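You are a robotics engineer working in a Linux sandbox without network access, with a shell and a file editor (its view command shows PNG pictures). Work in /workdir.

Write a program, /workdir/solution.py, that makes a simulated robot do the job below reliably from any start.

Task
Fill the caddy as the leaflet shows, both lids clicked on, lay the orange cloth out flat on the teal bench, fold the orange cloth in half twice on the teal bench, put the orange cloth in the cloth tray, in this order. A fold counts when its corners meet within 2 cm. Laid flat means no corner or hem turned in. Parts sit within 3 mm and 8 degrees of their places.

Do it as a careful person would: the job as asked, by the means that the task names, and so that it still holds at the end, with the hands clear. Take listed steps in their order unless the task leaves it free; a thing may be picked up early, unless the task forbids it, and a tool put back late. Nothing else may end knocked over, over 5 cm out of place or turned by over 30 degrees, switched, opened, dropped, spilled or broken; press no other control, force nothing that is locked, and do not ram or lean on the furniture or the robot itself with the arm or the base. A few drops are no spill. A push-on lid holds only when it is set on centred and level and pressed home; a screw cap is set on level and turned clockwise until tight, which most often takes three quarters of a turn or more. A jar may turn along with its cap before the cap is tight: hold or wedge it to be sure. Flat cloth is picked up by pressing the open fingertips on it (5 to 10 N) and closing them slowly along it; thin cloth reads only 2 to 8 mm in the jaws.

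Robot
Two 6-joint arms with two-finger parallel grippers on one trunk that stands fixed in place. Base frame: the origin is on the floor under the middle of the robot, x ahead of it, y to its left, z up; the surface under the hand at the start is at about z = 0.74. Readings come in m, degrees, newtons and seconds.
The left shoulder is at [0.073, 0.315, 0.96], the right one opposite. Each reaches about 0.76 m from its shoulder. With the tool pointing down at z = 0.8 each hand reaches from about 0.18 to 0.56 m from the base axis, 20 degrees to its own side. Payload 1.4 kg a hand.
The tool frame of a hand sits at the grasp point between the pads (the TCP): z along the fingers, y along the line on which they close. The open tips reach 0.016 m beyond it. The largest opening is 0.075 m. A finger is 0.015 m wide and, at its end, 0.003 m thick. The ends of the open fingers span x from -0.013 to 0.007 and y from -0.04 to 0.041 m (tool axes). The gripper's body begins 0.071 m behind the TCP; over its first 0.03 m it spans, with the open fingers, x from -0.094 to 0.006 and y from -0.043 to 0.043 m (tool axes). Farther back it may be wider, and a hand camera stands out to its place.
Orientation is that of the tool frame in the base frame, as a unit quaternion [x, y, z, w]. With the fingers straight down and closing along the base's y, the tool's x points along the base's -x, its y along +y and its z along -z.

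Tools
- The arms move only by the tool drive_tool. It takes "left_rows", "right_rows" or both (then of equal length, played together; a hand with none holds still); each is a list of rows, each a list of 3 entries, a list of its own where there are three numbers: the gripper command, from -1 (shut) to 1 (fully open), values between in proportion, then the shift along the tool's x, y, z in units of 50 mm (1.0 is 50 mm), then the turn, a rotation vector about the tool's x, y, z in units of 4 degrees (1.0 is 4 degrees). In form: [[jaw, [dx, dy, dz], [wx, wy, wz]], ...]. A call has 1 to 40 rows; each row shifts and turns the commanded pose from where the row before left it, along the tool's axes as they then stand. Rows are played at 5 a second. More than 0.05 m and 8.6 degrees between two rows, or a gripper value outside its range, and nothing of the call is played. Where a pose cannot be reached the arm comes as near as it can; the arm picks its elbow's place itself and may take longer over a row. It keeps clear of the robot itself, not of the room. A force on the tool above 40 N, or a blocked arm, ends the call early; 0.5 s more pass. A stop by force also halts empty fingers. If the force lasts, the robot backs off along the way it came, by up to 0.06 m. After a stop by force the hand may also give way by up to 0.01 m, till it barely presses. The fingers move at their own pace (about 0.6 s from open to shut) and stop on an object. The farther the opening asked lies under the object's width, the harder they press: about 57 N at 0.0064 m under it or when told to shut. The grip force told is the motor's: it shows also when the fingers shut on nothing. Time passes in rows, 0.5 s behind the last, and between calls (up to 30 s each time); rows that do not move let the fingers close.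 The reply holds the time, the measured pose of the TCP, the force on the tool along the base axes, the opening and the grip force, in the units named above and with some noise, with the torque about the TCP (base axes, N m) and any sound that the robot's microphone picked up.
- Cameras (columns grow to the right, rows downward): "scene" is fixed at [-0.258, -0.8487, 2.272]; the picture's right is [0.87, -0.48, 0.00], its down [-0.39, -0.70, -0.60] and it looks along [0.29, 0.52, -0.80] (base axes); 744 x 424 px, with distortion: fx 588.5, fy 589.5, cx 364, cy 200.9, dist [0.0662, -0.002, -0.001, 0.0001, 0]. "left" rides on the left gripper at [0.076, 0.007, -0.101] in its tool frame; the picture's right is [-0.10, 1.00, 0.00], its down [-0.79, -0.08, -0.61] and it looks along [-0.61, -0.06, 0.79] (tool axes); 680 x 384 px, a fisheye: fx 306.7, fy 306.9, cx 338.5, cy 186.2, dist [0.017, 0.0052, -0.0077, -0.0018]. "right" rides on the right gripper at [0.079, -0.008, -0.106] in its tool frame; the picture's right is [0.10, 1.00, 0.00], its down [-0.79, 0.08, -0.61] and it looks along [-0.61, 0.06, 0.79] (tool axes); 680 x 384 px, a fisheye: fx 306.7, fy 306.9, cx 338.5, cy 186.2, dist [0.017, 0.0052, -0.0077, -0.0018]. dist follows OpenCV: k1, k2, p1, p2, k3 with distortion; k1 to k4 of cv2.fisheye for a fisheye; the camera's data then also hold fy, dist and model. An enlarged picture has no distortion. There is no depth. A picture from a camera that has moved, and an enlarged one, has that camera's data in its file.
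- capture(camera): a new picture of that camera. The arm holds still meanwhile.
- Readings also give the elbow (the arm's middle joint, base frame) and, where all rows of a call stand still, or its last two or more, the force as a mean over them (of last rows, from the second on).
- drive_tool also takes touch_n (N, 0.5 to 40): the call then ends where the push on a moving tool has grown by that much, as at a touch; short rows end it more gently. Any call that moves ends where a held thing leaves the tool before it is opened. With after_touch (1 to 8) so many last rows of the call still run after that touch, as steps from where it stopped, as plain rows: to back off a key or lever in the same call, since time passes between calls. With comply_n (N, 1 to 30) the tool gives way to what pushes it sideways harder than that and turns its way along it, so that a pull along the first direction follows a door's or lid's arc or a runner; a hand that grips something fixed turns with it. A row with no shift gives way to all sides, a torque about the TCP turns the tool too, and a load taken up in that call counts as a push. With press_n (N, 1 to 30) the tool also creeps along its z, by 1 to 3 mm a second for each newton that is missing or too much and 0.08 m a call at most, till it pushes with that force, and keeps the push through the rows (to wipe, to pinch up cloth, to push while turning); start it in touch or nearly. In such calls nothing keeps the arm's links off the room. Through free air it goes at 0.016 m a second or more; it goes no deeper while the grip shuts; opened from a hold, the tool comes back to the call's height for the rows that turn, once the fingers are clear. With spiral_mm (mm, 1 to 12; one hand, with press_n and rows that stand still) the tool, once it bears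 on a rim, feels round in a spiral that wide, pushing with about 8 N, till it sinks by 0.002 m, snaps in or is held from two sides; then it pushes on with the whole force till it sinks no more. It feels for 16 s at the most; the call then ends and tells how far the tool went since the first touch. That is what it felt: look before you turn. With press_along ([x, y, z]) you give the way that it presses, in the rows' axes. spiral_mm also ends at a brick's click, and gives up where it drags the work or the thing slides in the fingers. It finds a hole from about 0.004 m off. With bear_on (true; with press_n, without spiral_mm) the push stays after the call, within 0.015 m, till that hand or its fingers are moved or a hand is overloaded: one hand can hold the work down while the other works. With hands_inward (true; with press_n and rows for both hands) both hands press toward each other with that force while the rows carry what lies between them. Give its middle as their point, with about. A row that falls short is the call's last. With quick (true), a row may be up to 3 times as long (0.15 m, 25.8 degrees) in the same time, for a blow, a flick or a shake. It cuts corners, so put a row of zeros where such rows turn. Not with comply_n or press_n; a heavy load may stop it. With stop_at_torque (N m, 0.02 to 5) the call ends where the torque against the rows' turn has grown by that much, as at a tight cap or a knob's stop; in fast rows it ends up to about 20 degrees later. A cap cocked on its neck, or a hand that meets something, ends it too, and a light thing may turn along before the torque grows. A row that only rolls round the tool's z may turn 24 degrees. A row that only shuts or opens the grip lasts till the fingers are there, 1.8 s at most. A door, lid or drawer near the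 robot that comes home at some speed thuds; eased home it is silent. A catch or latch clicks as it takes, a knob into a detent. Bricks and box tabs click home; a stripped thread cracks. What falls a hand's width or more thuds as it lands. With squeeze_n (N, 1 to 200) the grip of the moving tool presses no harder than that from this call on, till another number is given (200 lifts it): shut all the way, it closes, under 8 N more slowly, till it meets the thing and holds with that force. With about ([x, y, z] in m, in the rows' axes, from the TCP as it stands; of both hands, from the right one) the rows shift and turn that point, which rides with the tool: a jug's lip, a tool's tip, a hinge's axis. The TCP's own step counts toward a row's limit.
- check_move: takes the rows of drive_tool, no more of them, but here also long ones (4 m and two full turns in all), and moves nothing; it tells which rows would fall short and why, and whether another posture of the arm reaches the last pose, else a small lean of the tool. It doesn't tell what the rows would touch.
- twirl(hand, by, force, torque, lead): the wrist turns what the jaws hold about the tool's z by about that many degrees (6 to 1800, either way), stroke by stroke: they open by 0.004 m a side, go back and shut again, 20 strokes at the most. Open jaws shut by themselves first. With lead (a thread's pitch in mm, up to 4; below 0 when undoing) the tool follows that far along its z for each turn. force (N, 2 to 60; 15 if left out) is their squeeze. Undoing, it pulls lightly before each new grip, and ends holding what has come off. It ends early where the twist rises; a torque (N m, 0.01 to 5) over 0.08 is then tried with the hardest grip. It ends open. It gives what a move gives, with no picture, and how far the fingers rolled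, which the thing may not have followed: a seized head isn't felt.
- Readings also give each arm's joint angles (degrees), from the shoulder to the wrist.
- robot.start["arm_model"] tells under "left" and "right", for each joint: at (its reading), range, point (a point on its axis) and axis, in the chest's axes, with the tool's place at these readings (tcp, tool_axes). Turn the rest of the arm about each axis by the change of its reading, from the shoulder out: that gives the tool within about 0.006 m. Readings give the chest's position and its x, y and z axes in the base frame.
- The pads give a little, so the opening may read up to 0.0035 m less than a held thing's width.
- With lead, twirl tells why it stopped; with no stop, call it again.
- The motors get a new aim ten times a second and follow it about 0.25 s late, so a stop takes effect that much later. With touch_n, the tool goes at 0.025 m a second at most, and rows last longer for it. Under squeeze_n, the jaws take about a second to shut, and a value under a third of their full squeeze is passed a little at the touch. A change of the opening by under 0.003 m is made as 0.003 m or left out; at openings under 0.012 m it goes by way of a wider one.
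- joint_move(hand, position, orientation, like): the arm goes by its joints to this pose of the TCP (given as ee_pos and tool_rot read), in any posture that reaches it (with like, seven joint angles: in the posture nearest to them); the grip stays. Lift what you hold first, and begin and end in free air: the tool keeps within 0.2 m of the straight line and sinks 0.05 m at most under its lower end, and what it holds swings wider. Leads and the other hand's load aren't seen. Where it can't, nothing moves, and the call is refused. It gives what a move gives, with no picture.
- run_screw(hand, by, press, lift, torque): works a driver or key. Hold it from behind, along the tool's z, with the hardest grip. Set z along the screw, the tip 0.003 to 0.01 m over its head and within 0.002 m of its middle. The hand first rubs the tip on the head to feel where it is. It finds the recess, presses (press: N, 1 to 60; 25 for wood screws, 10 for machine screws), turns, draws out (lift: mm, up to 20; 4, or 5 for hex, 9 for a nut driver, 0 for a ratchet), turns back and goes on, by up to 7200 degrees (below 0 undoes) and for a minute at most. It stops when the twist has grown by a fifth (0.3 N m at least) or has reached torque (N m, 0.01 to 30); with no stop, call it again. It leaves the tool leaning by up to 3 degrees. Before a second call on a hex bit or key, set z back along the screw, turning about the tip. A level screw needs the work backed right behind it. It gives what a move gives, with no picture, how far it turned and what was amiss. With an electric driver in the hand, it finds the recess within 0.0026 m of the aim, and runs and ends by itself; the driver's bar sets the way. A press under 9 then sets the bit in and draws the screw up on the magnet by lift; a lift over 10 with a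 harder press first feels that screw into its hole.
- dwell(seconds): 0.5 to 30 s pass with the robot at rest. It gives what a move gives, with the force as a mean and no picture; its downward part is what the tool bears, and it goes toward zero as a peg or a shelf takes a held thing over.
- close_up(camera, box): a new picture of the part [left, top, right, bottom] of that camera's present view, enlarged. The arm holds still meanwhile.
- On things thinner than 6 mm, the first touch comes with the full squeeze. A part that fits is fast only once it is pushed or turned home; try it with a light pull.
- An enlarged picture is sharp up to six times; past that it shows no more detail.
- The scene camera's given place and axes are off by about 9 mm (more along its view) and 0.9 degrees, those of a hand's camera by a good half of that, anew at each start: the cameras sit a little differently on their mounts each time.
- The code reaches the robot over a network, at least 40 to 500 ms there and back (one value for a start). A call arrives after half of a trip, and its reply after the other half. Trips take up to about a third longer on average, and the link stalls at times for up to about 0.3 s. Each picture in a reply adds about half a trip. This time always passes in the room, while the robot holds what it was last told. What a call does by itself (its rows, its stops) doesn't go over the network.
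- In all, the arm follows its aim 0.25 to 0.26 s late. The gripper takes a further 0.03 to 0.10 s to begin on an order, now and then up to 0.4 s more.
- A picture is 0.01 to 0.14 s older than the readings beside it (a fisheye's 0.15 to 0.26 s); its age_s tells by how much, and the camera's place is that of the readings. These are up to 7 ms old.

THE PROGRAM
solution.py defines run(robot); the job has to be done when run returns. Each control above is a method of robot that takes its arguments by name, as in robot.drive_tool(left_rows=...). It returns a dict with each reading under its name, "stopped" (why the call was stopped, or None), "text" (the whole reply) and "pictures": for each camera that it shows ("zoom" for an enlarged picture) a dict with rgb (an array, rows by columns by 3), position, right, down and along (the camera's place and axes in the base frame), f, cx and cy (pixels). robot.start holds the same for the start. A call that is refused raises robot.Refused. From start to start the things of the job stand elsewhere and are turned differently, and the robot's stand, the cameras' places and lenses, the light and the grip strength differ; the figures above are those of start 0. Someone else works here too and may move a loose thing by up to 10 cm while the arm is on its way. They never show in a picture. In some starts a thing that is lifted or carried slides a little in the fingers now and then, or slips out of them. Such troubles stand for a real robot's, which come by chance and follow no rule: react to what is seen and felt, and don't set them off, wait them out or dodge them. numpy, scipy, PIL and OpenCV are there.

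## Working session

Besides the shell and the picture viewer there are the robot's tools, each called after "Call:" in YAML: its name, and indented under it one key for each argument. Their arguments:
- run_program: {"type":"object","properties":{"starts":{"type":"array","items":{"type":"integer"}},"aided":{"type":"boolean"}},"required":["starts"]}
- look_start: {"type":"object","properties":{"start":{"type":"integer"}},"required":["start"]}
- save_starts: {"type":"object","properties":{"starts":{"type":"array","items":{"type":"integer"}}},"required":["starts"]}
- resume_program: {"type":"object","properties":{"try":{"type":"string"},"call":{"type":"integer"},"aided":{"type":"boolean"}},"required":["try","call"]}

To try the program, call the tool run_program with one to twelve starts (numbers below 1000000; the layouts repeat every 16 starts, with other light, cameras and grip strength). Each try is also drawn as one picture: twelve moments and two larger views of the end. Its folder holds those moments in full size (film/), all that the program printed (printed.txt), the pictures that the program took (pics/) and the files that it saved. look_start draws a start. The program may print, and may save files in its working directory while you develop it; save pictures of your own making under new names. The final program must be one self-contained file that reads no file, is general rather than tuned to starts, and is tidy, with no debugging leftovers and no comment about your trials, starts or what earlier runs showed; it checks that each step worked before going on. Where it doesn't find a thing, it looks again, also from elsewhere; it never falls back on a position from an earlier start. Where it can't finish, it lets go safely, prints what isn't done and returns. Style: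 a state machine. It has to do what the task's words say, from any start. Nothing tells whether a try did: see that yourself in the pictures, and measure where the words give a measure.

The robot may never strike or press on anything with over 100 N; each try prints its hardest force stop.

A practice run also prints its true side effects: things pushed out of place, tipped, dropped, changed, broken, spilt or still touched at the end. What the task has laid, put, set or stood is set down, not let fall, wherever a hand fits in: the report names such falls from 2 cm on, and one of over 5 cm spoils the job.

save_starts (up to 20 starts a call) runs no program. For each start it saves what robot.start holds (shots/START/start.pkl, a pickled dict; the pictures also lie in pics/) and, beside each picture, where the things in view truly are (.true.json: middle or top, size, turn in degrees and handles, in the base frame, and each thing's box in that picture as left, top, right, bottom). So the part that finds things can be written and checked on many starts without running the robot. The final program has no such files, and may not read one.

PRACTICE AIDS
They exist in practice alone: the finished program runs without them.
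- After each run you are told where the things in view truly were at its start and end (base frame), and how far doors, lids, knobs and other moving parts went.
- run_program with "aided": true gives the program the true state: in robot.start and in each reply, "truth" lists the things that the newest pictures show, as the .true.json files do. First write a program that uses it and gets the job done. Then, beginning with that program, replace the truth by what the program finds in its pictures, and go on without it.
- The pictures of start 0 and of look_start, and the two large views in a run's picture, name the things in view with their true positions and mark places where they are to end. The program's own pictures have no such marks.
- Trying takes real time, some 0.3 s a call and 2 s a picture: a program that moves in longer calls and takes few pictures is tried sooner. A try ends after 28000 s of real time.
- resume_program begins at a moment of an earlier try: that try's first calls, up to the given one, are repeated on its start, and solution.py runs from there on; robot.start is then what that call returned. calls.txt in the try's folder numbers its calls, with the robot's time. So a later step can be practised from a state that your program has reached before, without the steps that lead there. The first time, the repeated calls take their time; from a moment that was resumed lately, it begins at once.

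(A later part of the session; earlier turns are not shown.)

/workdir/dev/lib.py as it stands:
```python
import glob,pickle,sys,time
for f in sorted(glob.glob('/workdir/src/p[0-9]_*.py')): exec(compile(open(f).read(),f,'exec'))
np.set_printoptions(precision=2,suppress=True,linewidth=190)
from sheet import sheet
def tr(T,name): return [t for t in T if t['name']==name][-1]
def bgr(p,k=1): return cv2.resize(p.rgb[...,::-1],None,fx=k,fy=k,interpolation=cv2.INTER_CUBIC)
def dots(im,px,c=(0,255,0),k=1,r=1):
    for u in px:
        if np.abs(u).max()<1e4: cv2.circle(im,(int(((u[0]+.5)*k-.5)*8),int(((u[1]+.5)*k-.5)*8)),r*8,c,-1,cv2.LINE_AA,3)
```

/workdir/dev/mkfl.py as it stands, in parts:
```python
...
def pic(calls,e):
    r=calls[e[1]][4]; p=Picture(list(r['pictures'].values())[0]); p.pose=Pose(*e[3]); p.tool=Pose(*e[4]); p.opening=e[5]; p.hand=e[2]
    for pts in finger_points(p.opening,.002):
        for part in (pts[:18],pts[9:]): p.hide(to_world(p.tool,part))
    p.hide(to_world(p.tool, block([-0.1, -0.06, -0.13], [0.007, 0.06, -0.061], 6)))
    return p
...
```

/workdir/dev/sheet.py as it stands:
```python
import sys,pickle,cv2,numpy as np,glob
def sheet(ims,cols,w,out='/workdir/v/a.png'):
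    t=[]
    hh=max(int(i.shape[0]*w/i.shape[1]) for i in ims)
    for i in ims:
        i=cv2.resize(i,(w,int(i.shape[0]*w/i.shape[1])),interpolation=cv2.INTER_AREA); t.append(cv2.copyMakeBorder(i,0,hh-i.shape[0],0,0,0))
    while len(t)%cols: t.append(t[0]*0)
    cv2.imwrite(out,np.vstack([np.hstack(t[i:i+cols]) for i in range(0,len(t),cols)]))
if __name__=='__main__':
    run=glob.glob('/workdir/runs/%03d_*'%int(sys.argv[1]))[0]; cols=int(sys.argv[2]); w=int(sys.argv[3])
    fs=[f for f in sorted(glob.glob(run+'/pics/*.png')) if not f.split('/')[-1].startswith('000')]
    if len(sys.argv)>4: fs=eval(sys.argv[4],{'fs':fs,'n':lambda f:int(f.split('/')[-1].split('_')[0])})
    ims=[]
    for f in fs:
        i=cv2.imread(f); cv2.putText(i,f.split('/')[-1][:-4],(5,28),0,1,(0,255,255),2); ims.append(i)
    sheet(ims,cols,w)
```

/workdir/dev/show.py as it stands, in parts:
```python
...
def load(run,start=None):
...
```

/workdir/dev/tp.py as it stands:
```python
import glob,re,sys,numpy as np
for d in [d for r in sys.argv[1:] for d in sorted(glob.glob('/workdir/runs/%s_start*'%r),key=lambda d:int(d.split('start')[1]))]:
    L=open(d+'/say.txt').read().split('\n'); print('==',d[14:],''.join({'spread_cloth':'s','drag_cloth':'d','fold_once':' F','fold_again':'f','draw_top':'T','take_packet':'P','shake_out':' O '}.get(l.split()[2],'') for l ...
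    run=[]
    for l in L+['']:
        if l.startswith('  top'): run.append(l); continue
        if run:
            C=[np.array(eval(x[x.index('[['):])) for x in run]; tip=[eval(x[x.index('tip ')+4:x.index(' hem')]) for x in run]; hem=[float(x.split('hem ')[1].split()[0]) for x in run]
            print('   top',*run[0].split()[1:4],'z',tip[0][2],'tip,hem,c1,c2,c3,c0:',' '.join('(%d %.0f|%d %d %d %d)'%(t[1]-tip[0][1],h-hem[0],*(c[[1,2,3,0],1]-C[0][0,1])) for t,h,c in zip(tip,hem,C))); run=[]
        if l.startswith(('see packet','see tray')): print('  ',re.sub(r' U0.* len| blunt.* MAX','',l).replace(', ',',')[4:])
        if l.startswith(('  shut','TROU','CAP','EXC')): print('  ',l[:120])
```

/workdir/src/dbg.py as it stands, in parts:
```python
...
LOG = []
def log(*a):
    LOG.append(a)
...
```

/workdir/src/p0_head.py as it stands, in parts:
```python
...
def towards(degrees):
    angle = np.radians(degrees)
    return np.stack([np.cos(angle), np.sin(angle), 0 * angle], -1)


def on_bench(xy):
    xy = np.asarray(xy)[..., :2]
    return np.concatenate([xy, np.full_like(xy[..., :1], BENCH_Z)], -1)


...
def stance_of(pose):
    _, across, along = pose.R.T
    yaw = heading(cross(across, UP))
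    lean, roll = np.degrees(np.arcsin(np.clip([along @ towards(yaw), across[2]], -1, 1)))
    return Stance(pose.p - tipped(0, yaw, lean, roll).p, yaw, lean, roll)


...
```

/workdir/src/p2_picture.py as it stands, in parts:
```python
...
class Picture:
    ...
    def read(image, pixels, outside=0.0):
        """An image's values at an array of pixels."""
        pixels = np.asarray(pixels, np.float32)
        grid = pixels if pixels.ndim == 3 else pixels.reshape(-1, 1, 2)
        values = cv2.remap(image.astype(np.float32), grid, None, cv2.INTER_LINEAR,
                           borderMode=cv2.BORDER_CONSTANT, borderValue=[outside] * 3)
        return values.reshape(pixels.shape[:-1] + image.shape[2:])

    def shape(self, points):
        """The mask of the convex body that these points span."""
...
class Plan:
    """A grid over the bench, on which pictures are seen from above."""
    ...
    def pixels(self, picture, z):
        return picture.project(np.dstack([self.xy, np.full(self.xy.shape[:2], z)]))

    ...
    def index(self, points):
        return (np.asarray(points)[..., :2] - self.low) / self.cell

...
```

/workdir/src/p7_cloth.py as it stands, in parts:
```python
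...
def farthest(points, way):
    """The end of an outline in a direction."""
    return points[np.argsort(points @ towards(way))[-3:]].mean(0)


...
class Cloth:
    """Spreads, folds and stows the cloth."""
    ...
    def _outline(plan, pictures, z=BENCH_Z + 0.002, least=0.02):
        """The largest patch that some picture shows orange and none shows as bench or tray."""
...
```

```bash
cd /workdir/dev; python3 tp.py 106; python3 fs.py 106
```

```text
== 106_start112 sssd Fdd FfTP variant lean 0
   TROUBLE fold_once 135 Trouble('the cloth has bunched at the fingers') _c 
   packet 224 A0.27 [163,147,158,167] 60 xy 54 [[13,-20,1],[-30,14,26],[11,5,9],[7,2,3]]
   top 235 l -37/1 z 3 tip,hem,c1,c2,c3,c0: (0 0|31 25 22 0) (4 1|29 25 22 0) (7 0|33 25 22 0) (13 2|42 25 22 0) (17 5|50 28 22 0)
   packet 251 A0.27 [161,145,163,171] 64 xy 58 [[14,-21,1],[-34,12,29],[12,7,9],[8,1,2]]
     shut w8.7 -1/3/13
   tray 273 A0.26 [144,155,160,158] 48 xy 40 [[11,-17,5],[-27,-2,32],[10,9,13],[7,8,6]]
== 106_start114 sssddd FfTP variant lean 0
   packet 213 A0.25 [155,155,154,151] 8 xy 7 [[2,-5,5],[-1,2,10],[-1,3,9],[1,1,7]]
   top 224 l -36/2 z 2 tip,hem,c1,c2,c3,c0: (0 0|6 7 5 0) (2 1|8 7 5 0) (6 4|12 8 6 0)
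   packet 236 A0.25 [149,155,151,155] 14 xy 13 [[3,-7,5],[-4,5,9],[-2,2,8],[2,-1,7]]
     shut w11.6 1/-1/13
   tray 257 A0.25 [153,154,153,153] 10 xy 10 [[1,1,10],[-3,-5,12],[0,-1,11],[2,4,12]]
== 106_start116 ssdd Fdd Fdd Fdd FfTPTPTP variant lean 0
   TROUBLE fold_once 130 Trouble('the cloth has bunched at the fingers') _c 
   TROUBLE fold_once 186 Trouble('the cloth has bunched at the fingers') _c 
   TROUBLE fold_once 240 Trouble('the cloth has bunched at the fingers') _c 
   packet 329 A0.25 [152,154,155,151] 4 xy 4 [[1,1,1],[1,1,2],[-1,2,2],[0,-3,2]]
   top 342 l -37/1 z 2 tip,hem,c1,c2,c3,c0: (0 0|0 1 -2 0) (4 1|4 2 -2 0) (8 4|8 5 -2 0)
   packet 354 A0.25 [149,157,153,153] 11 xy 11 [[2,-3,1],[-1,5,2],[-2,3,1],[1,-6,2]]
     shut w3.2 -2/-1/13
   TROUBLE take_packet 367 Trouble('not all layers are in the fingers') take_packet 
   packet 377 A0.24 [148,151,147,153] 9 xy 9 [[3,-3,1],[-1,1,3],[-2,5,2],[1,-3,2]]
   top 389 l -36/1 z 3 tip,hem,c1,c2,c3,c0: (0 0|3 8 -1 0) (2 1|4 8 -1 0) (7 1|9 8 -1 0) (9 2|12 9 -1 0)
   packet 403 A0.25 [144,152,151,155] 14 xy 14 [[4,-6,1],[-4,7,3],[-2,4,2],[2,-6,2]]
     shut w2.8 -3/-1/13
   TROUBLE take_packet 416 Trouble('not all layers are in the fingers') take_packet 
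   packet 426 A0.23 [134,145,146,158] 15 xy 15 [[4,-6,1],[-4,7,2],[-2,5,2],[2,-5,1]]
   top 436 l -37/1 z 3 tip,hem,c1,c2,c3,c0: (0 0|13 11 1 0) (3 2|16 12 2 0) (5 4|17 13 2 0)
   packet 448 A0.24 [133,147,153,158] 19 xy 19 [[5,-8,1],[-5,9,1],[-3,6,1],[3,-6,1]]
     shut w6.4 -6/0/13
   tray 470 A0.25 [154,147,150,158] 8 xy 8 [[4,0,5],[0,-1,8],[-4,2,7],[1,0,6]]
== 106_start120 ssdd FfTP variant lean 0
   packet 162 A0.26 [152,161,150,152] 7 xy 7 [[-1,-2,1],[2,3,5],[1,-4,5],[-2,2,1]]
   top 175 l -35/2 z 2 tip,hem,c1,c2,c3,c0: (0 0|5 -1 5 0) (3 2|8 -1 5 0) (8 7|13 2 5 0)
   packet 187 A0.26 [152,161,153,151] 14 xy 14 [[0,-6,0],[1,8,4],[1,-3,4],[-1,-1,1]]
     shut w12.0 -3/-1/11
   tray 208 A0.26 [155,158,155,154] 10 xy 10 [[0,2,5],[2,-1,12],[-1,-6,10],[0,4,7]]
== 106_start124 ssddsdddsdd Fd variant lean 37
   TROUBLE fold_once 256 Trouble('the cloth has bunched at the fingers') _c 
   CAP
== 106_start127 ssdd FfTP variant lean 37
   TROUBLE inspect_cloth 65 Trouble('a move was stopped: stopped in row 11 (left hand): the arm was blocked (arm near the o
   packet 172 A0.26 [154,156,158,159] 12 xy 12 [[-1,2,1],[3,-7,6],[-2,4,3],[0,0,1]]
   top 184 l -37/1 z 3 tip,hem,c1,c2,c3,c0: (0 0|-9 2 -2 0) (1 0|-9 2 -2 0) (4 1|-7 2 -2 0) (7 0|-2 2 -2 0) (9 1|-2 1 -2 0) (14 4|4 5 -2 0)
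   packet 202 A0.25 [151,156,154,153] 8 xy 8 [[1,-3,1],[-1,2,5],[-2,4,2],[2,-4,1]]
     shut w11.2 -1/-1/12
   tray 224 A0.26 [154,153,156,160] 16 xy 15 [[0,3,5],[4,-9,12],[-3,5,8],[-1,2,6]]
== 106_start128 ssssddssddsss variant lean 0
   TROUBLE spread_cloth 169 Trouble('the cloth is not in the fingers') shut 
   TROUBLE spread_cloth 243 Trouble('the cloth is not in the fingers') shut 
   TROUBLE spread_cloth 268 Trouble('the cloth is not in the fingers') swing 
   CAP
== 106_start130 ssdd Fdd Fdd Fdd F variant lean 0
   TROUBLE fold_once 130 Trouble('the cloth has bunched at the fingers') _c 
   TROUBLE fold_once 183 Trouble('the cloth has bunched at the fingers') _c 
   TROUBLE fold_once 237 Trouble('the cloth has bunched at the fingers') _c 
   TROUBLE fold_once 293 Trouble('the cloth has bunched at the fingers') _c 
   CAP
== 106_start132 ssddd Fdd Fdd FfTP variant lean 37
   TROUBLE fold_once 147 Trouble('the cloth has bunched at the fingers') _c 
   TROUBLE fold_once 201 Trouble('the cloth has bunched at the fingers') _c 
   packet 289 A0.26 [145,156,159,161] 10 xy 10 [[-2,1,1],[3,-6,3],[3,4,2],[-4,0,2]]
   top 302 l -36/2 z 2 tip,hem,c1,c2,c3,c0: (0 0|-4 4 0 0) (4 1|0 4 0 0) (6 3|2 6 0 0)
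   packet 314 A0.25 [152,156,148,159] 9 xy 9 [[-1,-4,1],[0,3,3],[3,4,2],[-3,-4,2]]
     shut w9.0 -3/-1/12
   tray 335 A0.26 [151,154,156,160] 12 xy 12 [[0,1,5],[4,-8,8],[1,4,7],[-3,2,6]]
== 106_start136 sssd FfTP variant lean 0
   packet 170 A0.25 [153,158,143,154] 10 xy 8 [[3,-1,1],[-1,1,10],[3,-3,1],[-4,2,1]]
   top 183 l -37/2 z 3 tip,hem,c1,c2,c3,c0: (0 0|1 -2 2 0) (3 2|4 -2 2 0)
   packet 193 A0.25 [155,162,144,154] 12 xy 9 [[3,-2,1],[-3,5,9],[3,-3,1],[-4,1,1]]
     shut w12.3 -1/-1/11
   tray 214 A0.25 [153,159,147,152] 11 xy 8 [[2,3,6],[-1,-3,15],[1,-4,6],[-3,4,6]]
== 106_start140 ssd FfTP variant lean 37
   packet 148 A0.25 [152,152,155,154] 9 xy 9 [[1,-2,4],[0,-4,11],[0,5,7],[0,2,5]]
   top 158 l -36/4 z 2 tip,hem,c1,c2,c3,c0: (0 0|-3 6 3 0) (1 0|-3 6 3 0) (2 1|-3 6 3 0) (2 2|-2 6 3 0) (7 2|2 6 3 0) (9 2|4 7 3 0) (12 6|7 10 3 0)
   packet 178 A0.25 [151,154,150,153] 12 xy 11 [[2,-5,4],[-4,2,12],[0,6,6],[1,-2,5]]
     shut w8.7 2/-0/13
   tray 198 A0.25 [154,153,154,152] 20 xy 20 [[2,0,8],[1,-12,15],[-3,8,10],[1,3,9]]
== 106_start143 ssdd FfTP variant lean 0
   packet 158 A0.26 [154,157,154,155] 12 xy 9 [[5,-4,1],[-2,4,9],[-3,2,7],[0,-2,1]]
   top 168 l -36/1 z 2 tip,hem,c1,c2,c3,c0: (0 0|7 4 2 0) (1 0|7 5 2 0) (2 1|7 5 2 0) (4 2|8 5 2 0) (8 5|11 7 2 0)
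   packet 184 A0.26 [155,155,157,156] 17 xy 16 [[6,-6,1],[-4,8,8],[-3,2,6],[2,-4,1]]
     shut w12.2 1/-1/12
   tray 206 A0.26 [154,157,154,152] 10 xy 6 [[4,1,5],[-2,-1,14],[-3,-2,12],[1,2,6]]
106:112 lean 61/16/-35  | 3-0  -6, 22,  2 | 1-2 first -25, 35, 10 last -42, 16, 16 end -41,  9, 17 | 2-3   4,  3,  6
106:114 lean 61/5/-35   | 3-0  -1,  6,  2 | 1-2 first  -1, -4,  1 last   0, -2,  2 end   0, -1,  1 | 2-3  -2,  2,  2
106:116 lean 61/5/-35   | 3-0  -1, -4,  1 | 1-2 first   1, -4,  0 last   2, -1,  0 end   2, -1,  0 | 2-3  -1,  5,  0
106:120 lean 61/5/-36   | 3-0  -1,  4,  0 | 1-2 first   6,  8,  0 last   2,  7,  1 end   1,  7,  0 | 2-3   3, -6,  4
106:127 lean 61/34/-35  | 3-0   1, -2,  0 | 1-2 first  -4,-12,  4 last   2,-13,  4 end   5,-11,  3 | 2-3  -2,  4,  2
106:132 lean 62/34/-35  | 3-0  -2, -1,  1 | 1-2 first  -4,-15,  1 last   0,-10,  2 end   0,-10,  1 | 2-3   7,  4,  0
106:136 lean 62/4/-35   | 3-0  -7,  3,  0 | 1-2 first   1,  6,  5 last  -3,  4,  8 end  -4,  4,  9 | 2-3   7, -5,  0
106:140 lean 62/34/-35  | 3-0  -1,  4,  1 | 1-2 first  -4, -8,  5 last  -1, -9,  4 end   0, -9,  4 | 2-3   0,  3,  2
106:143 lean 61/17/-36  | 3-0  -5,  2,  0 | 1-2 first   2,  6,  2 last   0,  3,  2 end   1,  2,  2 | 2-3  -3,  4,  6
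```

```bash
cd /workdir/src; cat p8_job.py
```

```text
# --------------------------------------------------------- the state machine

STEPS = ("fill the caddy", "lay the cloth out flat", "fold the cloth twice", "put the cloth in the tray")
MOST_VISITS = {"calibrate": 3, "find_part": 5, "insert_part": 18, "inspect_cloth": 70, "spread_cloth": 25,
               "drag_cloth": 45, "inspect_packet": 30, "recover_cloth": 25}
SETBACKS = (Trouble, ValueError, IndexError, cv2.error)
SEARCH = ((0, 0), (0.12, 0), (0, 0.15), (0, -0.25))


class Job:
    """Each state does one thing, checks it and returns the state that follows. A setback leads to a recovery state."""

    def __init__(self, robot):
        self.hands = Hands(robot)
        self.caddy, self.cloth = Caddy(self.hands), Cloth(self.hands)
        self.steps_done, self.visits = 0, Counter()
        self.part, self.attempts = None, 0
        self.middle = self.shape = self.crease = None
        self.drags = self.misses = 0
        self.slack = 0.0
        self.folded = self.drawn = self.gripped = False

    def run(self, state):
        while state is not None:
            name = state.__name__
            self.visits[name, self.part] += 1
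            if self.visits[name, self.part] > MOST_VISITS.get(name, 12):
                print(f"Giving up: {name} has been tried too often.")
                state = self.finish
            try:
                state = state()
            except SETBACKS as setback:
                print(f"{name}: {setback}")
                state = self.recover_cloth if self.steps_done else self.recover_part if self.part else self.calibrate

    def calibrate(self):
        self.hands.calibrate()
        return self.choose_part

    def choose_part(self):
        self.part = next((name for name in PARTS if name not in self.caddy.seated), None)
        self.attempts = 0
        if self.part is None:
            self.hands.maps.pop("cloth", None)
            self.steps_done, self.middle = 1, self.cloth.site
            return self.find_tray
        return self.take_part if self.part in self.caddy.parts.poses else self.find_part

    def find_part(self):
        self.caddy.survey()
        if self.part in self.caddy.parts.poses:
            return self.take_part
        if PARTS[self.part].on == "caddy" and self.caddy.sits(self.part):
            self.caddy.seated.append(self.part)
            return self.choose_part
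        raise Trouble(f"the {self.part} was not found")

    def take_part(self):
        self.caddy.take(self.part)
        return self.carry_part

    def carry_part(self):
        self.caddy.carry(self.part)
        return self.set_part_down if self.caddy.spot else self.insert_part

    def set_part_down(self):
        self.caddy.set_down(self.part)
        return self.take_part

    def insert_part(self):
        if self.caddy.insert(self.part, self.attempts):
            return self.release_part
        self.attempts += 1
        if self.attempts < 6:
            return self.insert_part
        self.attempts = 0
        self.caddy.divert(self.part)
        return self.carry_part

    def release_part(self):
        """Let go of a part that was felt to go home. Should it not show there, see whether it has come out again."""
        caddy, part = self.caddy, self.part
        caddy.let_go(part, caddy.seat(part).pose)
        if not caddy.sits(part):
            caddy.survey()
            if part in caddy.parts.poses:
                return self.take_part
            print(f"The {part} was felt to go home, but could not be made out in its place.")
        caddy.seated.append(part)
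        caddy.parts.note(part, caddy.seat(part).pose)
        return self.choose_part

    def recover_part(self):
        self.caddy.withdraw(self.part)
        return self.carry_part if self.caddy.holds(self.part) else self.find_part

    def find_tray(self):
        self.cloth.find_tray()
        return self.inspect_cloth

    def find_cloth(self):
        """Look where the cloth was left; after each look in vain, somewhere else."""
        self.misses += 1
        self.shape = self.cloth.see(self.middle + vec(SEARCH[(self.misses - 1) % len(SEARCH)], 0))
        self.middle, self.misses = self.cloth.site, 0
        return self.shape

    def inspect_cloth(self):
        """Decide by the cloth's outline whether it is flat, wants smoothing, or has to be taken up and spread."""
        self.steps_done, self.folded = 1, False
        shape = self.find_cloth()
        uneven, near = shape.unevenness(), shape.is_near()
        placed = near and shape.middles[1, 1] > self.cloth.tray.p[1] + 0.135
        even = uneven < min(0.045 + 0.0015 * self.visits["inspect_cloth", None], 0.07)
        if placed and self.drags and even and not shape.tucks(self.slack).any():
            self.steps_done = 2
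            return self.fold_once
        if shape.centre[1] < self.cloth.tray.p[1] + 0.1:
            return self.shake_out
        stuck = shape.is_narrow() or near and (self.drags >= 4 or self.drags >= 2 and uneven > 0.1)
        return self.spread_cloth if stuck or shape.area < 0.68 * CLOTH ** 2 else self.drag_cloth

    def spread_cloth(self):
        self.slack += 0.001 * self.shape.tucks().any()
        self.middle, self.drags = self.cloth.spread(self.shape), 0
        return self.inspect_cloth

    def shake_out(self):
        self.folded, self.middle = False, self.cloth.site
        self.cloth.shake_out(self.shape)
        return self.inspect_cloth

    def drag_cloth(self):
        self.drags += 1
        self.middle = self.cloth.drag(self.shape, self.shape.is_near())
        return self.inspect_cloth

    def fold_once(self):
        self.drags = 0
        self.crease = self.cloth.fold_once(self.shape, 0.003 * (self.visits["fold_once", None] - 1))
        return self.fold_again

    def fold_again(self):
        self.middle = self.cloth.fold_twice(*self.crease)
        self.folded, self.drawn, self.gripped = True, False, False
        return self.inspect_packet

    def inspect_packet(self):
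        """A packet that is out of square is opened and folded anew. Its crease is bunched once it has been gripped."""
        shape = self.find_cloth()
        self.middle, stowed = shape.centre, self.cloth.in_tray(shape)
        slack = 0.006 + 0.003 * self.visits["fold_again", None] + 0.012 * (not self.drawn) + 0.015 * self.gripped
        if not shape.is_quarter(slack):
            print("The cloth's corners do not meet.")
            return self.shake_out
        self.steps_done = 4 if stowed else 3
        return self.finish if stowed else self.take_packet if self.drawn else self.draw_top

    def draw_top(self):
        self.drawn = True
        self.cloth.draw_top(self.shape)
        return self.inspect_packet

    def take_packet(self):
        self.drawn, self.gripped = False, True
        self.cloth.take_packet(self.shape, self.visits["take_packet", None] - 1)
        return self.stow_packet

    def stow_packet(self):
        self.middle, self.drawn = self.cloth.tray.p, True
        self.cloth.stow()
        return self.inspect_packet

    def recover_cloth(self):
        self.cloth.put_down()
        return self.inspect_packet if self.folded else self.inspect_cloth

    def finish(self):
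        """Set down whatever is still held, take the hands clear and tell what is left undone."""
        with suppress(*SETBACKS):
            if self.part and self.caddy.holds(self.part):
                self.caddy.divert(self.part)
                self.caddy.carry(self.part)
                self.caddy.set_down(self.part)
            elif 0 < self.steps_done < len(STEPS):
                self.cloth.put_down()
        with suppress(*SETBACKS):
            self.hands.park(self.hands.left, self.hands.right)
        undone = STEPS[self.steps_done:]
        print("Not done: " + "; ".join(undone) + "." if undone else "The job is done.")


def run(robot):
    job = Job(robot)
    job.run(job.calibrate)
```

```bash
cd /workdir/runs; for s in 112 116 124 130 132; do echo == $s; grep -E "flaps|pinch .* l .* r |TROUBLE|see cloth" 106_start$s/printed.txt | cut -c1-190 | tail -n 40 | grep -B2 -A2 -E "flaps" | grep -v "^--"; done
```

```text
== 112
== 116
== 124
== 130
== 132
```

```bash
cd /workdir/runs; for s in 114 120 127 136 140 143; do echo == $s; grep -E "flaps" 106_start$s/printed.txt | cut -c1-190; done; cat ../dev/fv3.py; ls ../dev
```

```text
== 114
== 120
== 127
== 136
== 140
== 143
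from mkfl import *
import subprocess,re
if len(sys.argv)>2:
    for a in sys.argv[1:]: subprocess.run(['python3','fv3.py',a])
    ims=[cv2.imread('/tmp/f_%s.png'%a) for a in sys.argv[1:]]; w=max(i.shape[1] for i in ims)
    cv2.imwrite('/workdir/v/a.png',np.vstack([np.pad(i,((0,0),(0,w-i.shape[1]),(0,0))) for i in ims])); sys.exit()
run,s=sys.argv[1].split(':'); LOG=pickle.load(open(f'/workdir/runs/{run}_start{s}/log.pkl','rb')); calls={e[1]:e for e in LOG if e[0]=='call'}; looks={e[1]:e for e in LOG if e[0]=='look'}
ns=[int(e[1].split()[1]) for e in LOG if e[0]=='say' and e[1].startswith('  far')]; ns=[n for n in ns if n<ns[0]+20]
sp=[int(e[1].split()[2]) for e in LOG if e[0]=='say' and e[1].startswith('see packet')][0]
ns=[ns[0],ns[-1]]+[n for n in looks if sp-2<n<=sp]
T=lambda n:np.array([t for t in calls[n][4]['truth'] if t['name']=='orange cloth'][0]['own_corners'])
c=T(ns[-1]).mean(0)[:2]; pl=Plan(c-[.19,.2],c+[.09,.06],.0009); row=[]
for n in ns:
    p=pic(calls,looks[n]); im=np.uint8(np.clip(p.read(p.rgb,pl.pixels(p,.746))*1.5,0,255))[...,::-1].copy()[:310,:288]
    for k in T(n): u=pl.index(p.on_plane(p.project(k),.746)); cv2.circle(im,(int(u[1]),int(u[0])),2,(0,0,0),1)
    im=im[::-1,::-1].copy(); cv2.putText(im,f'{sys.argv[1]}:{n}',(3,12),0,.42,(0,255,255),1); row.append(im)
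cv2.imwrite('/tmp/f_%s.png'%sys.argv[1],np.hstack(row))
D.pkl
M.pkl
S.pkl
S2.pkl
a1.py
a10.py
a2.py
a3.py
a4.py
a5.py
a6.py
a7.py
a8.py
a9.py
arm0.py
c.py
c1.py
cam.py
cap.py
cap2.py
cap3.py
cap4.py
cap5.py
cap6.py
cap7.py
cap8.py
cap9.py
cf.py
cg.py
ch.py
ck.py
cl.py
clothA.pkl
cuts.py
cv.sh
det.pkl
det.py
dg.pkl
dg.py
dry.sh
dryc.sh
e1.py
e2.py
e3.py
e4.py
f1.py
f2.py
fake.py
ff.py
fit0.py
fitv.py
fl.py
fl_104_64.pkl
fl_104_65.pkl
fl_104_66.pkl
fl_104_67.pkl
fl_104_68.pkl
fl_104_69.pkl
fl_104_70.pkl
fl_104_71.pkl
fl_104_72.pkl
fl_104_73.pkl
fl_104_74.pkl
fl_104_75.pkl
fo.py
fp.py
fs.py
fv.py
fv2.py
fv3.py
gap.pkl
gap.py
gap2.py
gap3.py
ins.sh
k1.py
kin.py
lag.py
lf.py
lib.py
lv.py
lying.py
mkdet.py
mkfirst.py
mkfl.py
mksee.py
o0.txt
o1.txt
pk.py
pl.py
poses.pkl
pp.py
prof.py
prof2.py
reach.py
reachtest.py
rel.py
rep.py
s1.py
s10.py
s2.py
s3.py
s3.sh
s4.py
s5.py
s6.py
s7.py
s8.py
s9.py
seen.py
sees.pkl
sheet.py
show.py
ss.sh
sum.sh
t69.py
t95.py
tdet.py
tfl.py
tk.py
tk2.py
tk3.py
tk4.py
tk5.py
tk6.py
top.py
tp.py
tsee.py
tsee2.py
tsee3.py
tsee4.py
tv.py
```

```bash
cd /workdir/dev; cat c.py mkfl.py; cat ../src/dbg.py | head -80; cat tp.py
```

```text
import sys,pickle
LOG=pickle.load(open(f'/workdir/runs/{sys.argv[1]}/log.pkl','rb'))
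for e in LOG:
    if e[0]=='call' and int(sys.argv[2])<=e[1]<=int(sys.argv[3]):
        r=e[4]; t=[l for l in r['text'].split('\n') if not l.startswith(('left_','right_','time_s','chest'))]
        print(e[1],e[2],{k:(len(v) if k.endswith('rows') else v) for k,v in e[3].items() if k not in('position','orientation')},r.get('left_ee_pos'),r.get('right_ee_pos'),' '.join(t)[:200] if e[2]!='capture' else '')
from lib import *
import re,types
def pic(calls,e):
    r=calls[e[1]][4]; p=Picture(list(r['pictures'].values())[0]); p.pose=Pose(*e[3]); p.tool=Pose(*e[4]); p.opening=e[5]; p.hand=e[2]
    for pts in finger_points(p.opening,.002):
        for part in (pts[:18],pts[9:]): p.hide(to_world(p.tool,part))
    p.hide(to_world(p.tool, block([-0.1, -0.06, -0.13], [0.007, 0.06, -0.061], 6)))
    return p
if __name__=='__main__':
  d=sys.argv[1]; run,s=d.split('/')[-1].split('_start'); out=[]
  LOG=pickle.load(open(d+'/log.pkl','rb')); calls={e[1]:e for e in LOG if e[0]=='call'}; looks={e[1]:e for e in LOG if e[0]=='look'}
  for e in LOG:
    if e[0]=='say' and e[1].startswith('  flaps'):
        w=e[1].split(); n=int(w[2]); p=pic(calls,looks[n]); tip=on_bench(stance_of(p.tool).tip); c=np.array(eval(e[1][e[1].index('[['):]))/1e3+tip
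        outward=90 if w[1]=='l' else -90
        for side in (-90,90):
            near=tip+towards(outward+side)*.138+towards(outward)*.014
            o=on_bench(Cloth._outline(Plan(near[:2]-.075,near[:2]+.075,.001),[p])); k=c[np.argmin(norm(c-near))]
            out.append((f'{s}:{n}{w[1]}{side//90:+d}',o-tip,k-tip,outward,side))
  pickle.dump(out,open(f'/workdir/dev/fl_{run}_{s}.pkl','wb')); print(s,len(out))


import pickle as _pk, time as _tm, os as _os, traceback as _tb
LOG = []
def log(*a):
    LOG.append(a)
def say(*a):
    LOG.append(('say', ' '.join(np.array2string(x, precision=4, suppress_small=True, max_line_width=200) if isinstance(x, np.ndarray) else (f'{x:.4f}' if isinstance(x, float) else str(x)) for x in a)))
def dump():
    _pk.dump(LOG, open('log.pkl', 'wb'))
    open('say.txt', 'w').write('\n'.join(e[1] for e in LOG if e[0] == 'say')+'\n')
_call = Motion.call
def _logged(self, control, **arguments):
    r = _call(self, control, **arguments)
    self.calls = getattr(self, 'calls', 0) + 1
    if r.get('truth'): self.truth = {**getattr(self,'truth',{}), **{t['name']: t for t in r['truth'] if 'centre' in t or 'bench' in t['name']}}
    LOG.append(('call', self.calls, control, arguments, r))
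    return r
Motion.call = _logged
_look = Hands.look
def _looked(self, arm, *a, **k):
    p = _look(self, arm, *a, **k)
    LOG.append(('look', self.calls, arm.name, tuple(p.pose), tuple(p.tool), p.opening, self.survey.state.copy()))
    return p
Hands.look = _looked
def truth(m, name):
    return {**{t['name']: t for t in m.robot.start.get('truth', []) if 'centre' in t or 'bench' in t['name']}, **getattr(m, 'truth', {})}[name]
def gauge(m):
    if 'centre' not in truth(m,'cloth tray'): m.truth['cloth tray']['centre']=m.truth['cloth tray']['top']
    return vec((m.survey.pose_of('caddy').p[:2] - truth(m, 'cleaning caddy')['centre'][:2] + m.survey.pose_of('tray').p[:2] - truth(m, 'cloth tray')['centre'][:2]) / 2, 0)
class _P(_pk.Pickler):
    def persistent_id(self, o):
        if o is _ROBOT[0]: return 'robot'
        if isinstance(o, type) and globals().get(o.__name__) is o and o.__module__ == __name__: return 'class:' + o.__name__
class _U(_pk.Unpickler):
    def persistent_load(self, i): return _ROBOT[0] if i == 'robot' else globals()[i[6:]]
_ROBOT = [None]
def checkpoint(m, obj=None, tag=''):
    say('checkpoint', m.calls, tag, 't=%.0f' % m.reply.get('time_s',0))
    reply, m.reply = m.reply, {k: v for k, v in m.reply.items() if k != 'pictures'}
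    _P(open('ck%d.pkl' % m.calls, 'wb')).dump(obj or m); m.reply = reply
def restore(path):
    o = _U(open(path, 'rb')).load(); m = getattr(o, 'hands', o)
    m.__dict__.setdefault('maps',{}); m.__dict__.setdefault('snaps',0)
    for a in m.arms.values(): a.__dict__.setdefault('astray', False); a.chain=Chain(_ROBOT[0].start['arm_model'][a.name], np.array(_ROBOT[0].start['chest position'])) if 'FAKE' in globals() else a.chain
    return o
def guarded(robot, work):
    _ROBOT[0] = robot
    try: work(robot)
    except Exception as e: say("EXC",repr(e),[(f.name,f.lineno) for f in _tb.extract_tb(e.__traceback__)][1:]); print("EXC",repr(e)[:150])
    finally: dump()
import glob,re,sys,numpy as np
for d in [d for r in sys.argv[1:] for d in sorted(glob.glob('/workdir/runs/%s_start*'%r),key=lambda d:int(d.split('start')[1]))]:
    L=open(d+'/say.txt').read().split('\n'); print('==',d[14:],''.join({'spread_cloth':'s','drag_cloth':'d','fold_once':' F','fold_again':'f','draw_top':'T','take_packet':'P','shake_out':' O '}.get(l.split()[2],'') for l in L if l.startswith('checkpoint')),*[l for l in L if l.startswith('variant')])
    run=[]
    for l in L+['']:
        if l.startswith('  top'): run.append(l); continue
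        if run:
            C=[np.array(eval(x[x.index('[['):])) for x in run]; tip=[eval(x[x.index('tip ')+4:x.index(' hem')]) for x in run]; hem=[float(x.split('hem ')[1].split()[0]) for x in run]
            print('   top',*run[0].split()[1:4],'z',tip[0][2],'tip,hem,c1,c2,c3,c0:',' '.join('(%d %.0f|%d %d %d %d)'%(t[1]-tip[0][1],h-hem[0],*(c[[1,2,3,0],1]-C[0][0,1])) for t,h,c in zip(tip,hem,C))); run=[]
        if l.startswith(('see packet','see tray')): print('  ',re.sub(r' U0.* len| blunt.* MAX','',l).replace(', ',',')[4:])
        if l.startswith(('  shut','TROU','CAP','EXC')): print('  ',l[:120])
```

```bash
cd /workdir/runs; for s in 112 114 116 120 124 127 130 132 136 140 143; do echo == $s; grep -E -B3 -A1 "^  flaps" 106_start$s/say.txt | grep -E "flaps|TROU|see|pinch"| cut -c1-150; done
```

```text
== 112
see cloth 124 A1.01 U0.046 at [433, 29] len [307, 306, 305, 307] blunt [-6, 3, 4, 0] T open 0.99 top 17
  flaps l 134 w2.2 [[-140, 23, 2], [138, 13, 7]]
  flaps r 135 w6.0 [[-128, -11, 15], [146, -13, 1]]
TROUBLE fold_once 135 Trouble('the cloth has bunched at the fingers') _c 
see cloth 178 A1.02 U0.042 at [438, 22] len [308, 306, 311, 307] blunt [-3, -3, 2, 1] T open 1.00 top 15
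  flaps l 188 w1.8 [[-137, 22, 2], [140, 12, 5]]
  flaps r 189 w2.4 [[-128, -5, 15], [146, -14, 1]]
== 114
see cloth 173 A1.03 U0.035 at [434, -39] len [314, 314, 304, 303] blunt [1, 0, 1, -7] T open 0.99 top 11
  flaps l 183 w2.3 [[-138, 15, 1], [139, 10, 9]]
  flaps r 184 w2.0 [[-139, -12, 1], [138, -17, 8]]
== 116
see cloth 119 A1.02 U0.040 at [432, -39] len [315, 308, 302, 310] blunt [4, 3, 7, 4] T open 1.00 top 5
  flaps l 129 w2.0 [[-139, 30, 1], [139, 2, 1]]
  flaps r 130 w2.0 [[-141, 1, 1], [133, -22, 1]]
TROUBLE fold_once 130 Trouble('the cloth has bunched at the fingers') _c 
see cloth 174 A1.03 U0.029 at [435, -46] len [314, 309, 305, 311] blunt [2, 3, 4, 4] T open 1.00 top 6
  flaps l 185 w1.6 [[-138, 21, 1], [139, 11, 1]]
  flaps r 186 w1.6 [[-141, -10, 1], [136, -15, 1]]
TROUBLE fold_once 186 Trouble('the cloth has bunched at the fingers') _c 
see cloth 229 A1.03 U0.033 at [435, -42] len [315, 311, 305, 312] blunt [3, 4, 3, 4] T open 0.99 top 5
  flaps l 239 w2.4 [[-139, 22, 1], [139, 16, 1]]
  flaps r 240 w2.4 [[-139, -12, 1], [137, -14, 1]]
TROUBLE fold_once 240 Trouble('the cloth has bunched at the fingers') _c 
see cloth 284 A1.03 U0.029 at [438, -49] len [315, 310, 306, 311] blunt [4, 4, 5, 5] T open 1.00 top 6
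  flaps l 294 w1.6 [[-138, 22, 1], [139, 12, 1]]
  flaps r 295 w2.0 [[-140, -10, 1], [137, -15, 1]]
== 120
see cloth 118 A1.04 U0.040 at [433, -40] len [316, 310, 303, 314] blunt [8, 2, 1, 2] T open 1.00 top 9
  flaps l 128 w1.8 [[-129, 9, 9], [141, 13, 1]]
  flaps r 129 w1.8 [[-140, -13, 1], [139, -14, 1]]
== 124
see cloth 246 A0.99 U0.051 at [440, -104] len [315, 306, 299, 299] blunt [3, 0, 5, -7] T open 0.97 top 27
  flaps l 256 w2.1 [[-136, 22, 1], [121, 17, 3]]
TROUBLE fold_once 256 Trouble('the cloth has bunched at the fingers') _c 
== 127
see cloth 131 A1.04 U0.024 at [433, 9] len [313, 312, 307, 315] blunt [7, 4, -1, 3] T open 1.00 top 5
  flaps l 140 w1.8 [[-139, 25, 1], [139, 9, 1]]
  flaps r 141 w2.0 [[-139, -6, 2], [140, -22, 5]]
== 130
see cloth 119 A1.02 U0.027 at [422, -60] len [313, 306, 306, 311] blunt [5, 4, 6, 3] T open 0.99 top 11
  flaps l 129 w1.8 [[-136, 26, 3], [137, 3, 1]]
  flaps r 130 w2.2 [[-136, -1, 2], [138, -26, 1]]
TROUBLE fold_once 130 Trouble('the cloth has bunched at the fingers') _c 
see cloth 173 A1.03 U0.038 at [433, -54] len [317, 310, 304, 311] blunt [3, 6, 4, 2] T open 0.98 top 9
  flaps l 182 w2.2 [[-138, 13, 3], [138, 13, 1]]
  flaps r 183 w1.8 [[-134, -14, 2], [143, -16, 1]]
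TROUBLE fold_once 183 Trouble('the cloth has bunched at the fingers') _c 
see cloth 224 A1.04 U0.053 at [434, -45] len [320, 310, 303, 312] blunt [3, 6, 0, 5] T open 1.00 top 9
  flaps l 236 w1.8 [[-136, 20, 4], [140, 17, 1]]
  flaps r 237 w1.8 [[-134, -13, 2], [144, -16, 1]]
TROUBLE fold_once 237 Trouble('the cloth has bunched at the fingers') _c 
see cloth 282 A1.04 U0.026 at [435, -47] len [315, 308, 307, 312] blunt [0, 5, 2, 5] T open 1.00 top 8
  flaps l 292 w2.2 [[-137, 17, 4], [138, 19, 1]]
  flaps r 293 w1.8 [[-134, -15, 3], [144, -12, 1]]
TROUBLE fold_once 293 Trouble('the cloth has bunched at the fingers') _c 
== 132
see cloth 135 A1.01 U0.037 at [430, -43] len [311, 303, 300, 308] blunt [-2, 3, -7, 2] T open 0.98 top 6
  flaps l 146 w1.7 [[-139, 10, 2], [136, 14, 5]]
  flaps r 147 w2.0 [[-112, -18, 1], [135, -17, 5]]
TROUBLE fold_once 147 Trouble('the cloth has bunched at the fingers') _c 
see cloth 190 A1.02 U0.031 at [436, -46] len [313, 303, 307, 308] blunt [2, 5, -2, 1] T open 0.99 top 6
  flaps l 200 w2.2 [[-137, 11, 4], [137, 12, 5]]
  flaps r 201 w2.2 [[-114, -18, 1], [136, -15, 5]]
TROUBLE fold_once 201 Trouble('the cloth has bunched at the fingers') _c 
see cloth 245 A1.01 U0.039 at [441, -49] len [311, 299, 308, 308] blunt [0, 2, -2, 1] T open 1.00 top 6
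  flaps l 254 w2.2 [[-139, 13, 4], [137, 13, 5]]
  flaps r 255 w2.2 [[-135, -14, 1], [138, -12, 5]]
== 136
see cloth 126 A1.02 U0.052 at [432, -40] len [306, 307, 309, 311] blunt [-1, -2, 4, 11] T open 0.99 top 12
  flaps l 136 w2.1 [[-140, 22, 1], [137, 14, 1]]
  flaps r 137 w2.1 [[-137, -12, 1], [135, -15, 7]]
== 140
see cloth 105 A1.01 U0.014 at [430, -89] len [309, 308, 307, 305] blunt [4, 2, 4, 3] T open 0.99 top 11
  flaps l 115 w1.8 [[-138, 8, 1], [133, 19, 7]]
  flaps r 116 w2.2 [[-133, -22, 6], [144, -9, 1]]
== 143
see cloth 112 A1.04 U0.036 at [431, 10] len [316, 309, 304, 312] blunt [2, 0, 2, 1] T open 1.00 top 7
  flaps l 122 w1.8 [[-135, 13, 7], [141, 13, 1]]
  flaps r 123 w1.8 [[-138, -18, 3], [140, -14, 1]]
```

```bash
cd /workdir/dev; python3 fv3.py 106:112 106:127 106:140
```

```text
(no output)
```

View /workdir/v/a.png

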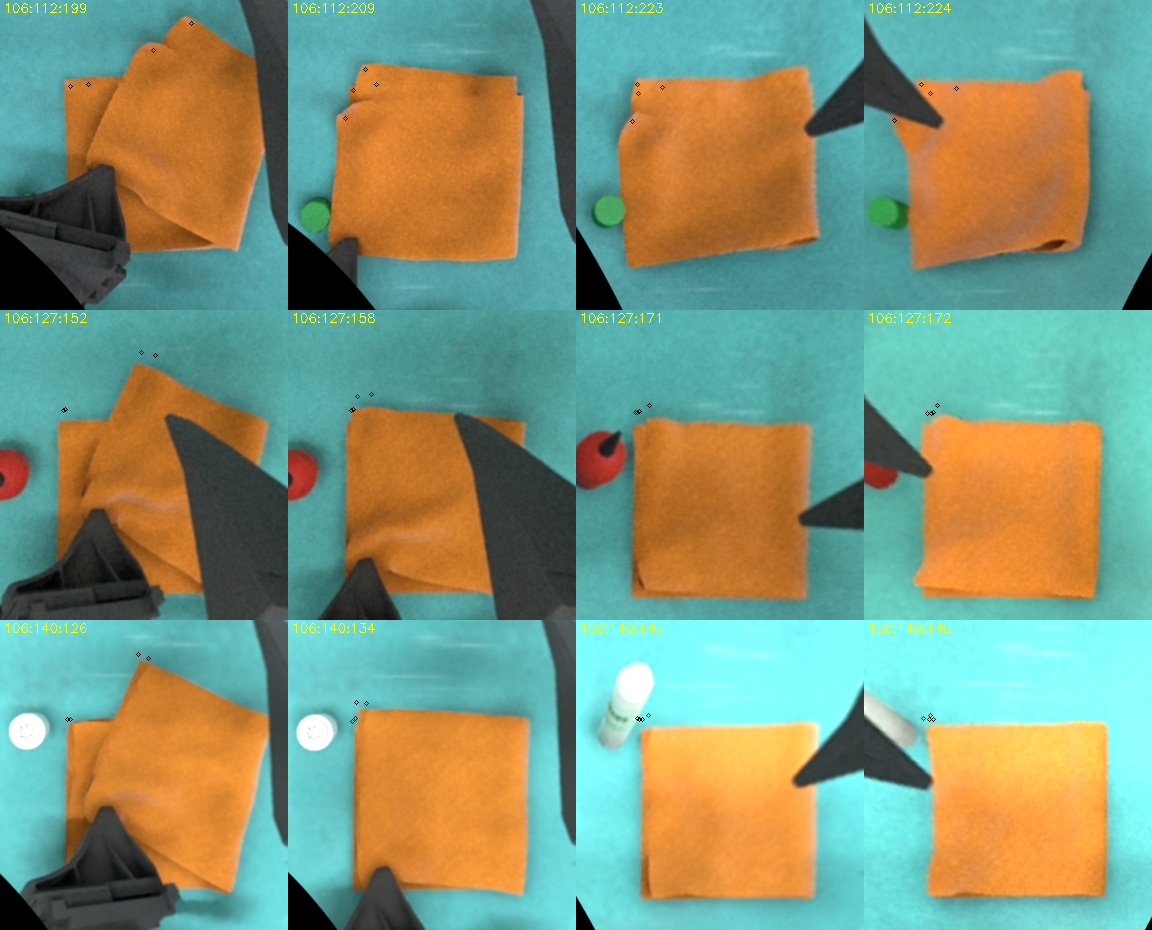

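```bash
cd /workdir/dev; cat lib.py | head -30; cat > flv.py <<'EOF'
from mkfl import *
import subprocess
if len(sys.argv)>2:
    for a in sys.argv[1:]: subprocess.run(['python3','flv.py',a])
    ims=[cv2.imread('/tmp/g_%s.png'%a) for a in sys.argv[1:]]; w=max(i.shape[1] for i in ims)
    cv2.imwrite('/workdir/v/a.png',np.vstack([np.pad(i,((0,0),(0,w-i.shape[1]),(0,0))) for i in ims])); sys.exit()
run,s,n=sys.argv[1].split(':'); n=int(n); LOG=pickle.load(open(f'/workdir/runs/{run}_start{s}/log.pkl','rb')); calls={e[1]:e for e in LOG if e[0]=='call'}; looks={e[1]:e for e in LOG if e[0]=='look'}
p=pic(calls,looks[n]); tip=on_bench(stance_of(p.tool).tip); outward=90 if p.hand=='left' else -90
raw=p.rgb if p.rgb.dtype==np.uint8 else np.uint8(np.clip(p.rgb,0,255))
row=[cv2.resize(raw[...,::-1],(425,240))]
T=np.array([t for t in calls[n][4]['truth'] if t['name']=='orange cloth'][0]['own_corners'])
for side in (-90,90):
    near=tip+towards(outward+side)*.138+towards(outward)*.014; pl=Plan(near[:2]-.06,near[:2]+.06,.001)
    im=np.uint8(np.clip(p.read(p.rgb,pl.pixels(p,.742))*1.3,0,255))[...,::-1].copy()
    try:
        o=on_bench(Cloth._outline(pl,[p])); f=farthest(o,outward+side/2); d=(f-tip)@towards(outward+side)
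        for k in o: u=pl.index(k); im[min(int(u[0]),im.shape[0]-1),min(int(u[1]),im.shape[1]-1)]=(255,255,255)
    except Trouble: d=0
    im=cv2.resize(im[::-1,::-1],(240,240)); cv2.putText(im,'%s %d'%(sys.argv[1],d*1e3),(3,12),0,.45,(0,255,255),1); row.append(im)
cv2.imwrite('/tmp/g_%s.png'%sys.argv[1],np.hstack(row))
EOF
python3 flv.py 106:116:130 106:116:240 106:130:130 106:130:293 106:112:189
```

```text
import glob,pickle,sys,time
for f in sorted(glob.glob('/workdir/src/p[0-9]_*.py')): exec(compile(open(f).read(),f,'exec'))
np.set_printoptions(precision=2,suppress=True,linewidth=190)
from sheet import sheet
def tr(T,name): return [t for t in T if t['name']==name][-1]
def bgr(p,k=1): return cv2.resize(p.rgb[...,::-1],None,fx=k,fy=k,interpolation=cv2.INTER_CUBIC)
def dots(im,px,c=(0,255,0),k=1,r=1):
    for u in px:
        if np.abs(u).max()<1e4: cv2.circle(im,(int(((u[0]+.5)*k-.5)*8),int(((u[1]+.5)*k-.5)*8)),r*8,c,-1,cv2.LINE_AA,3)
```

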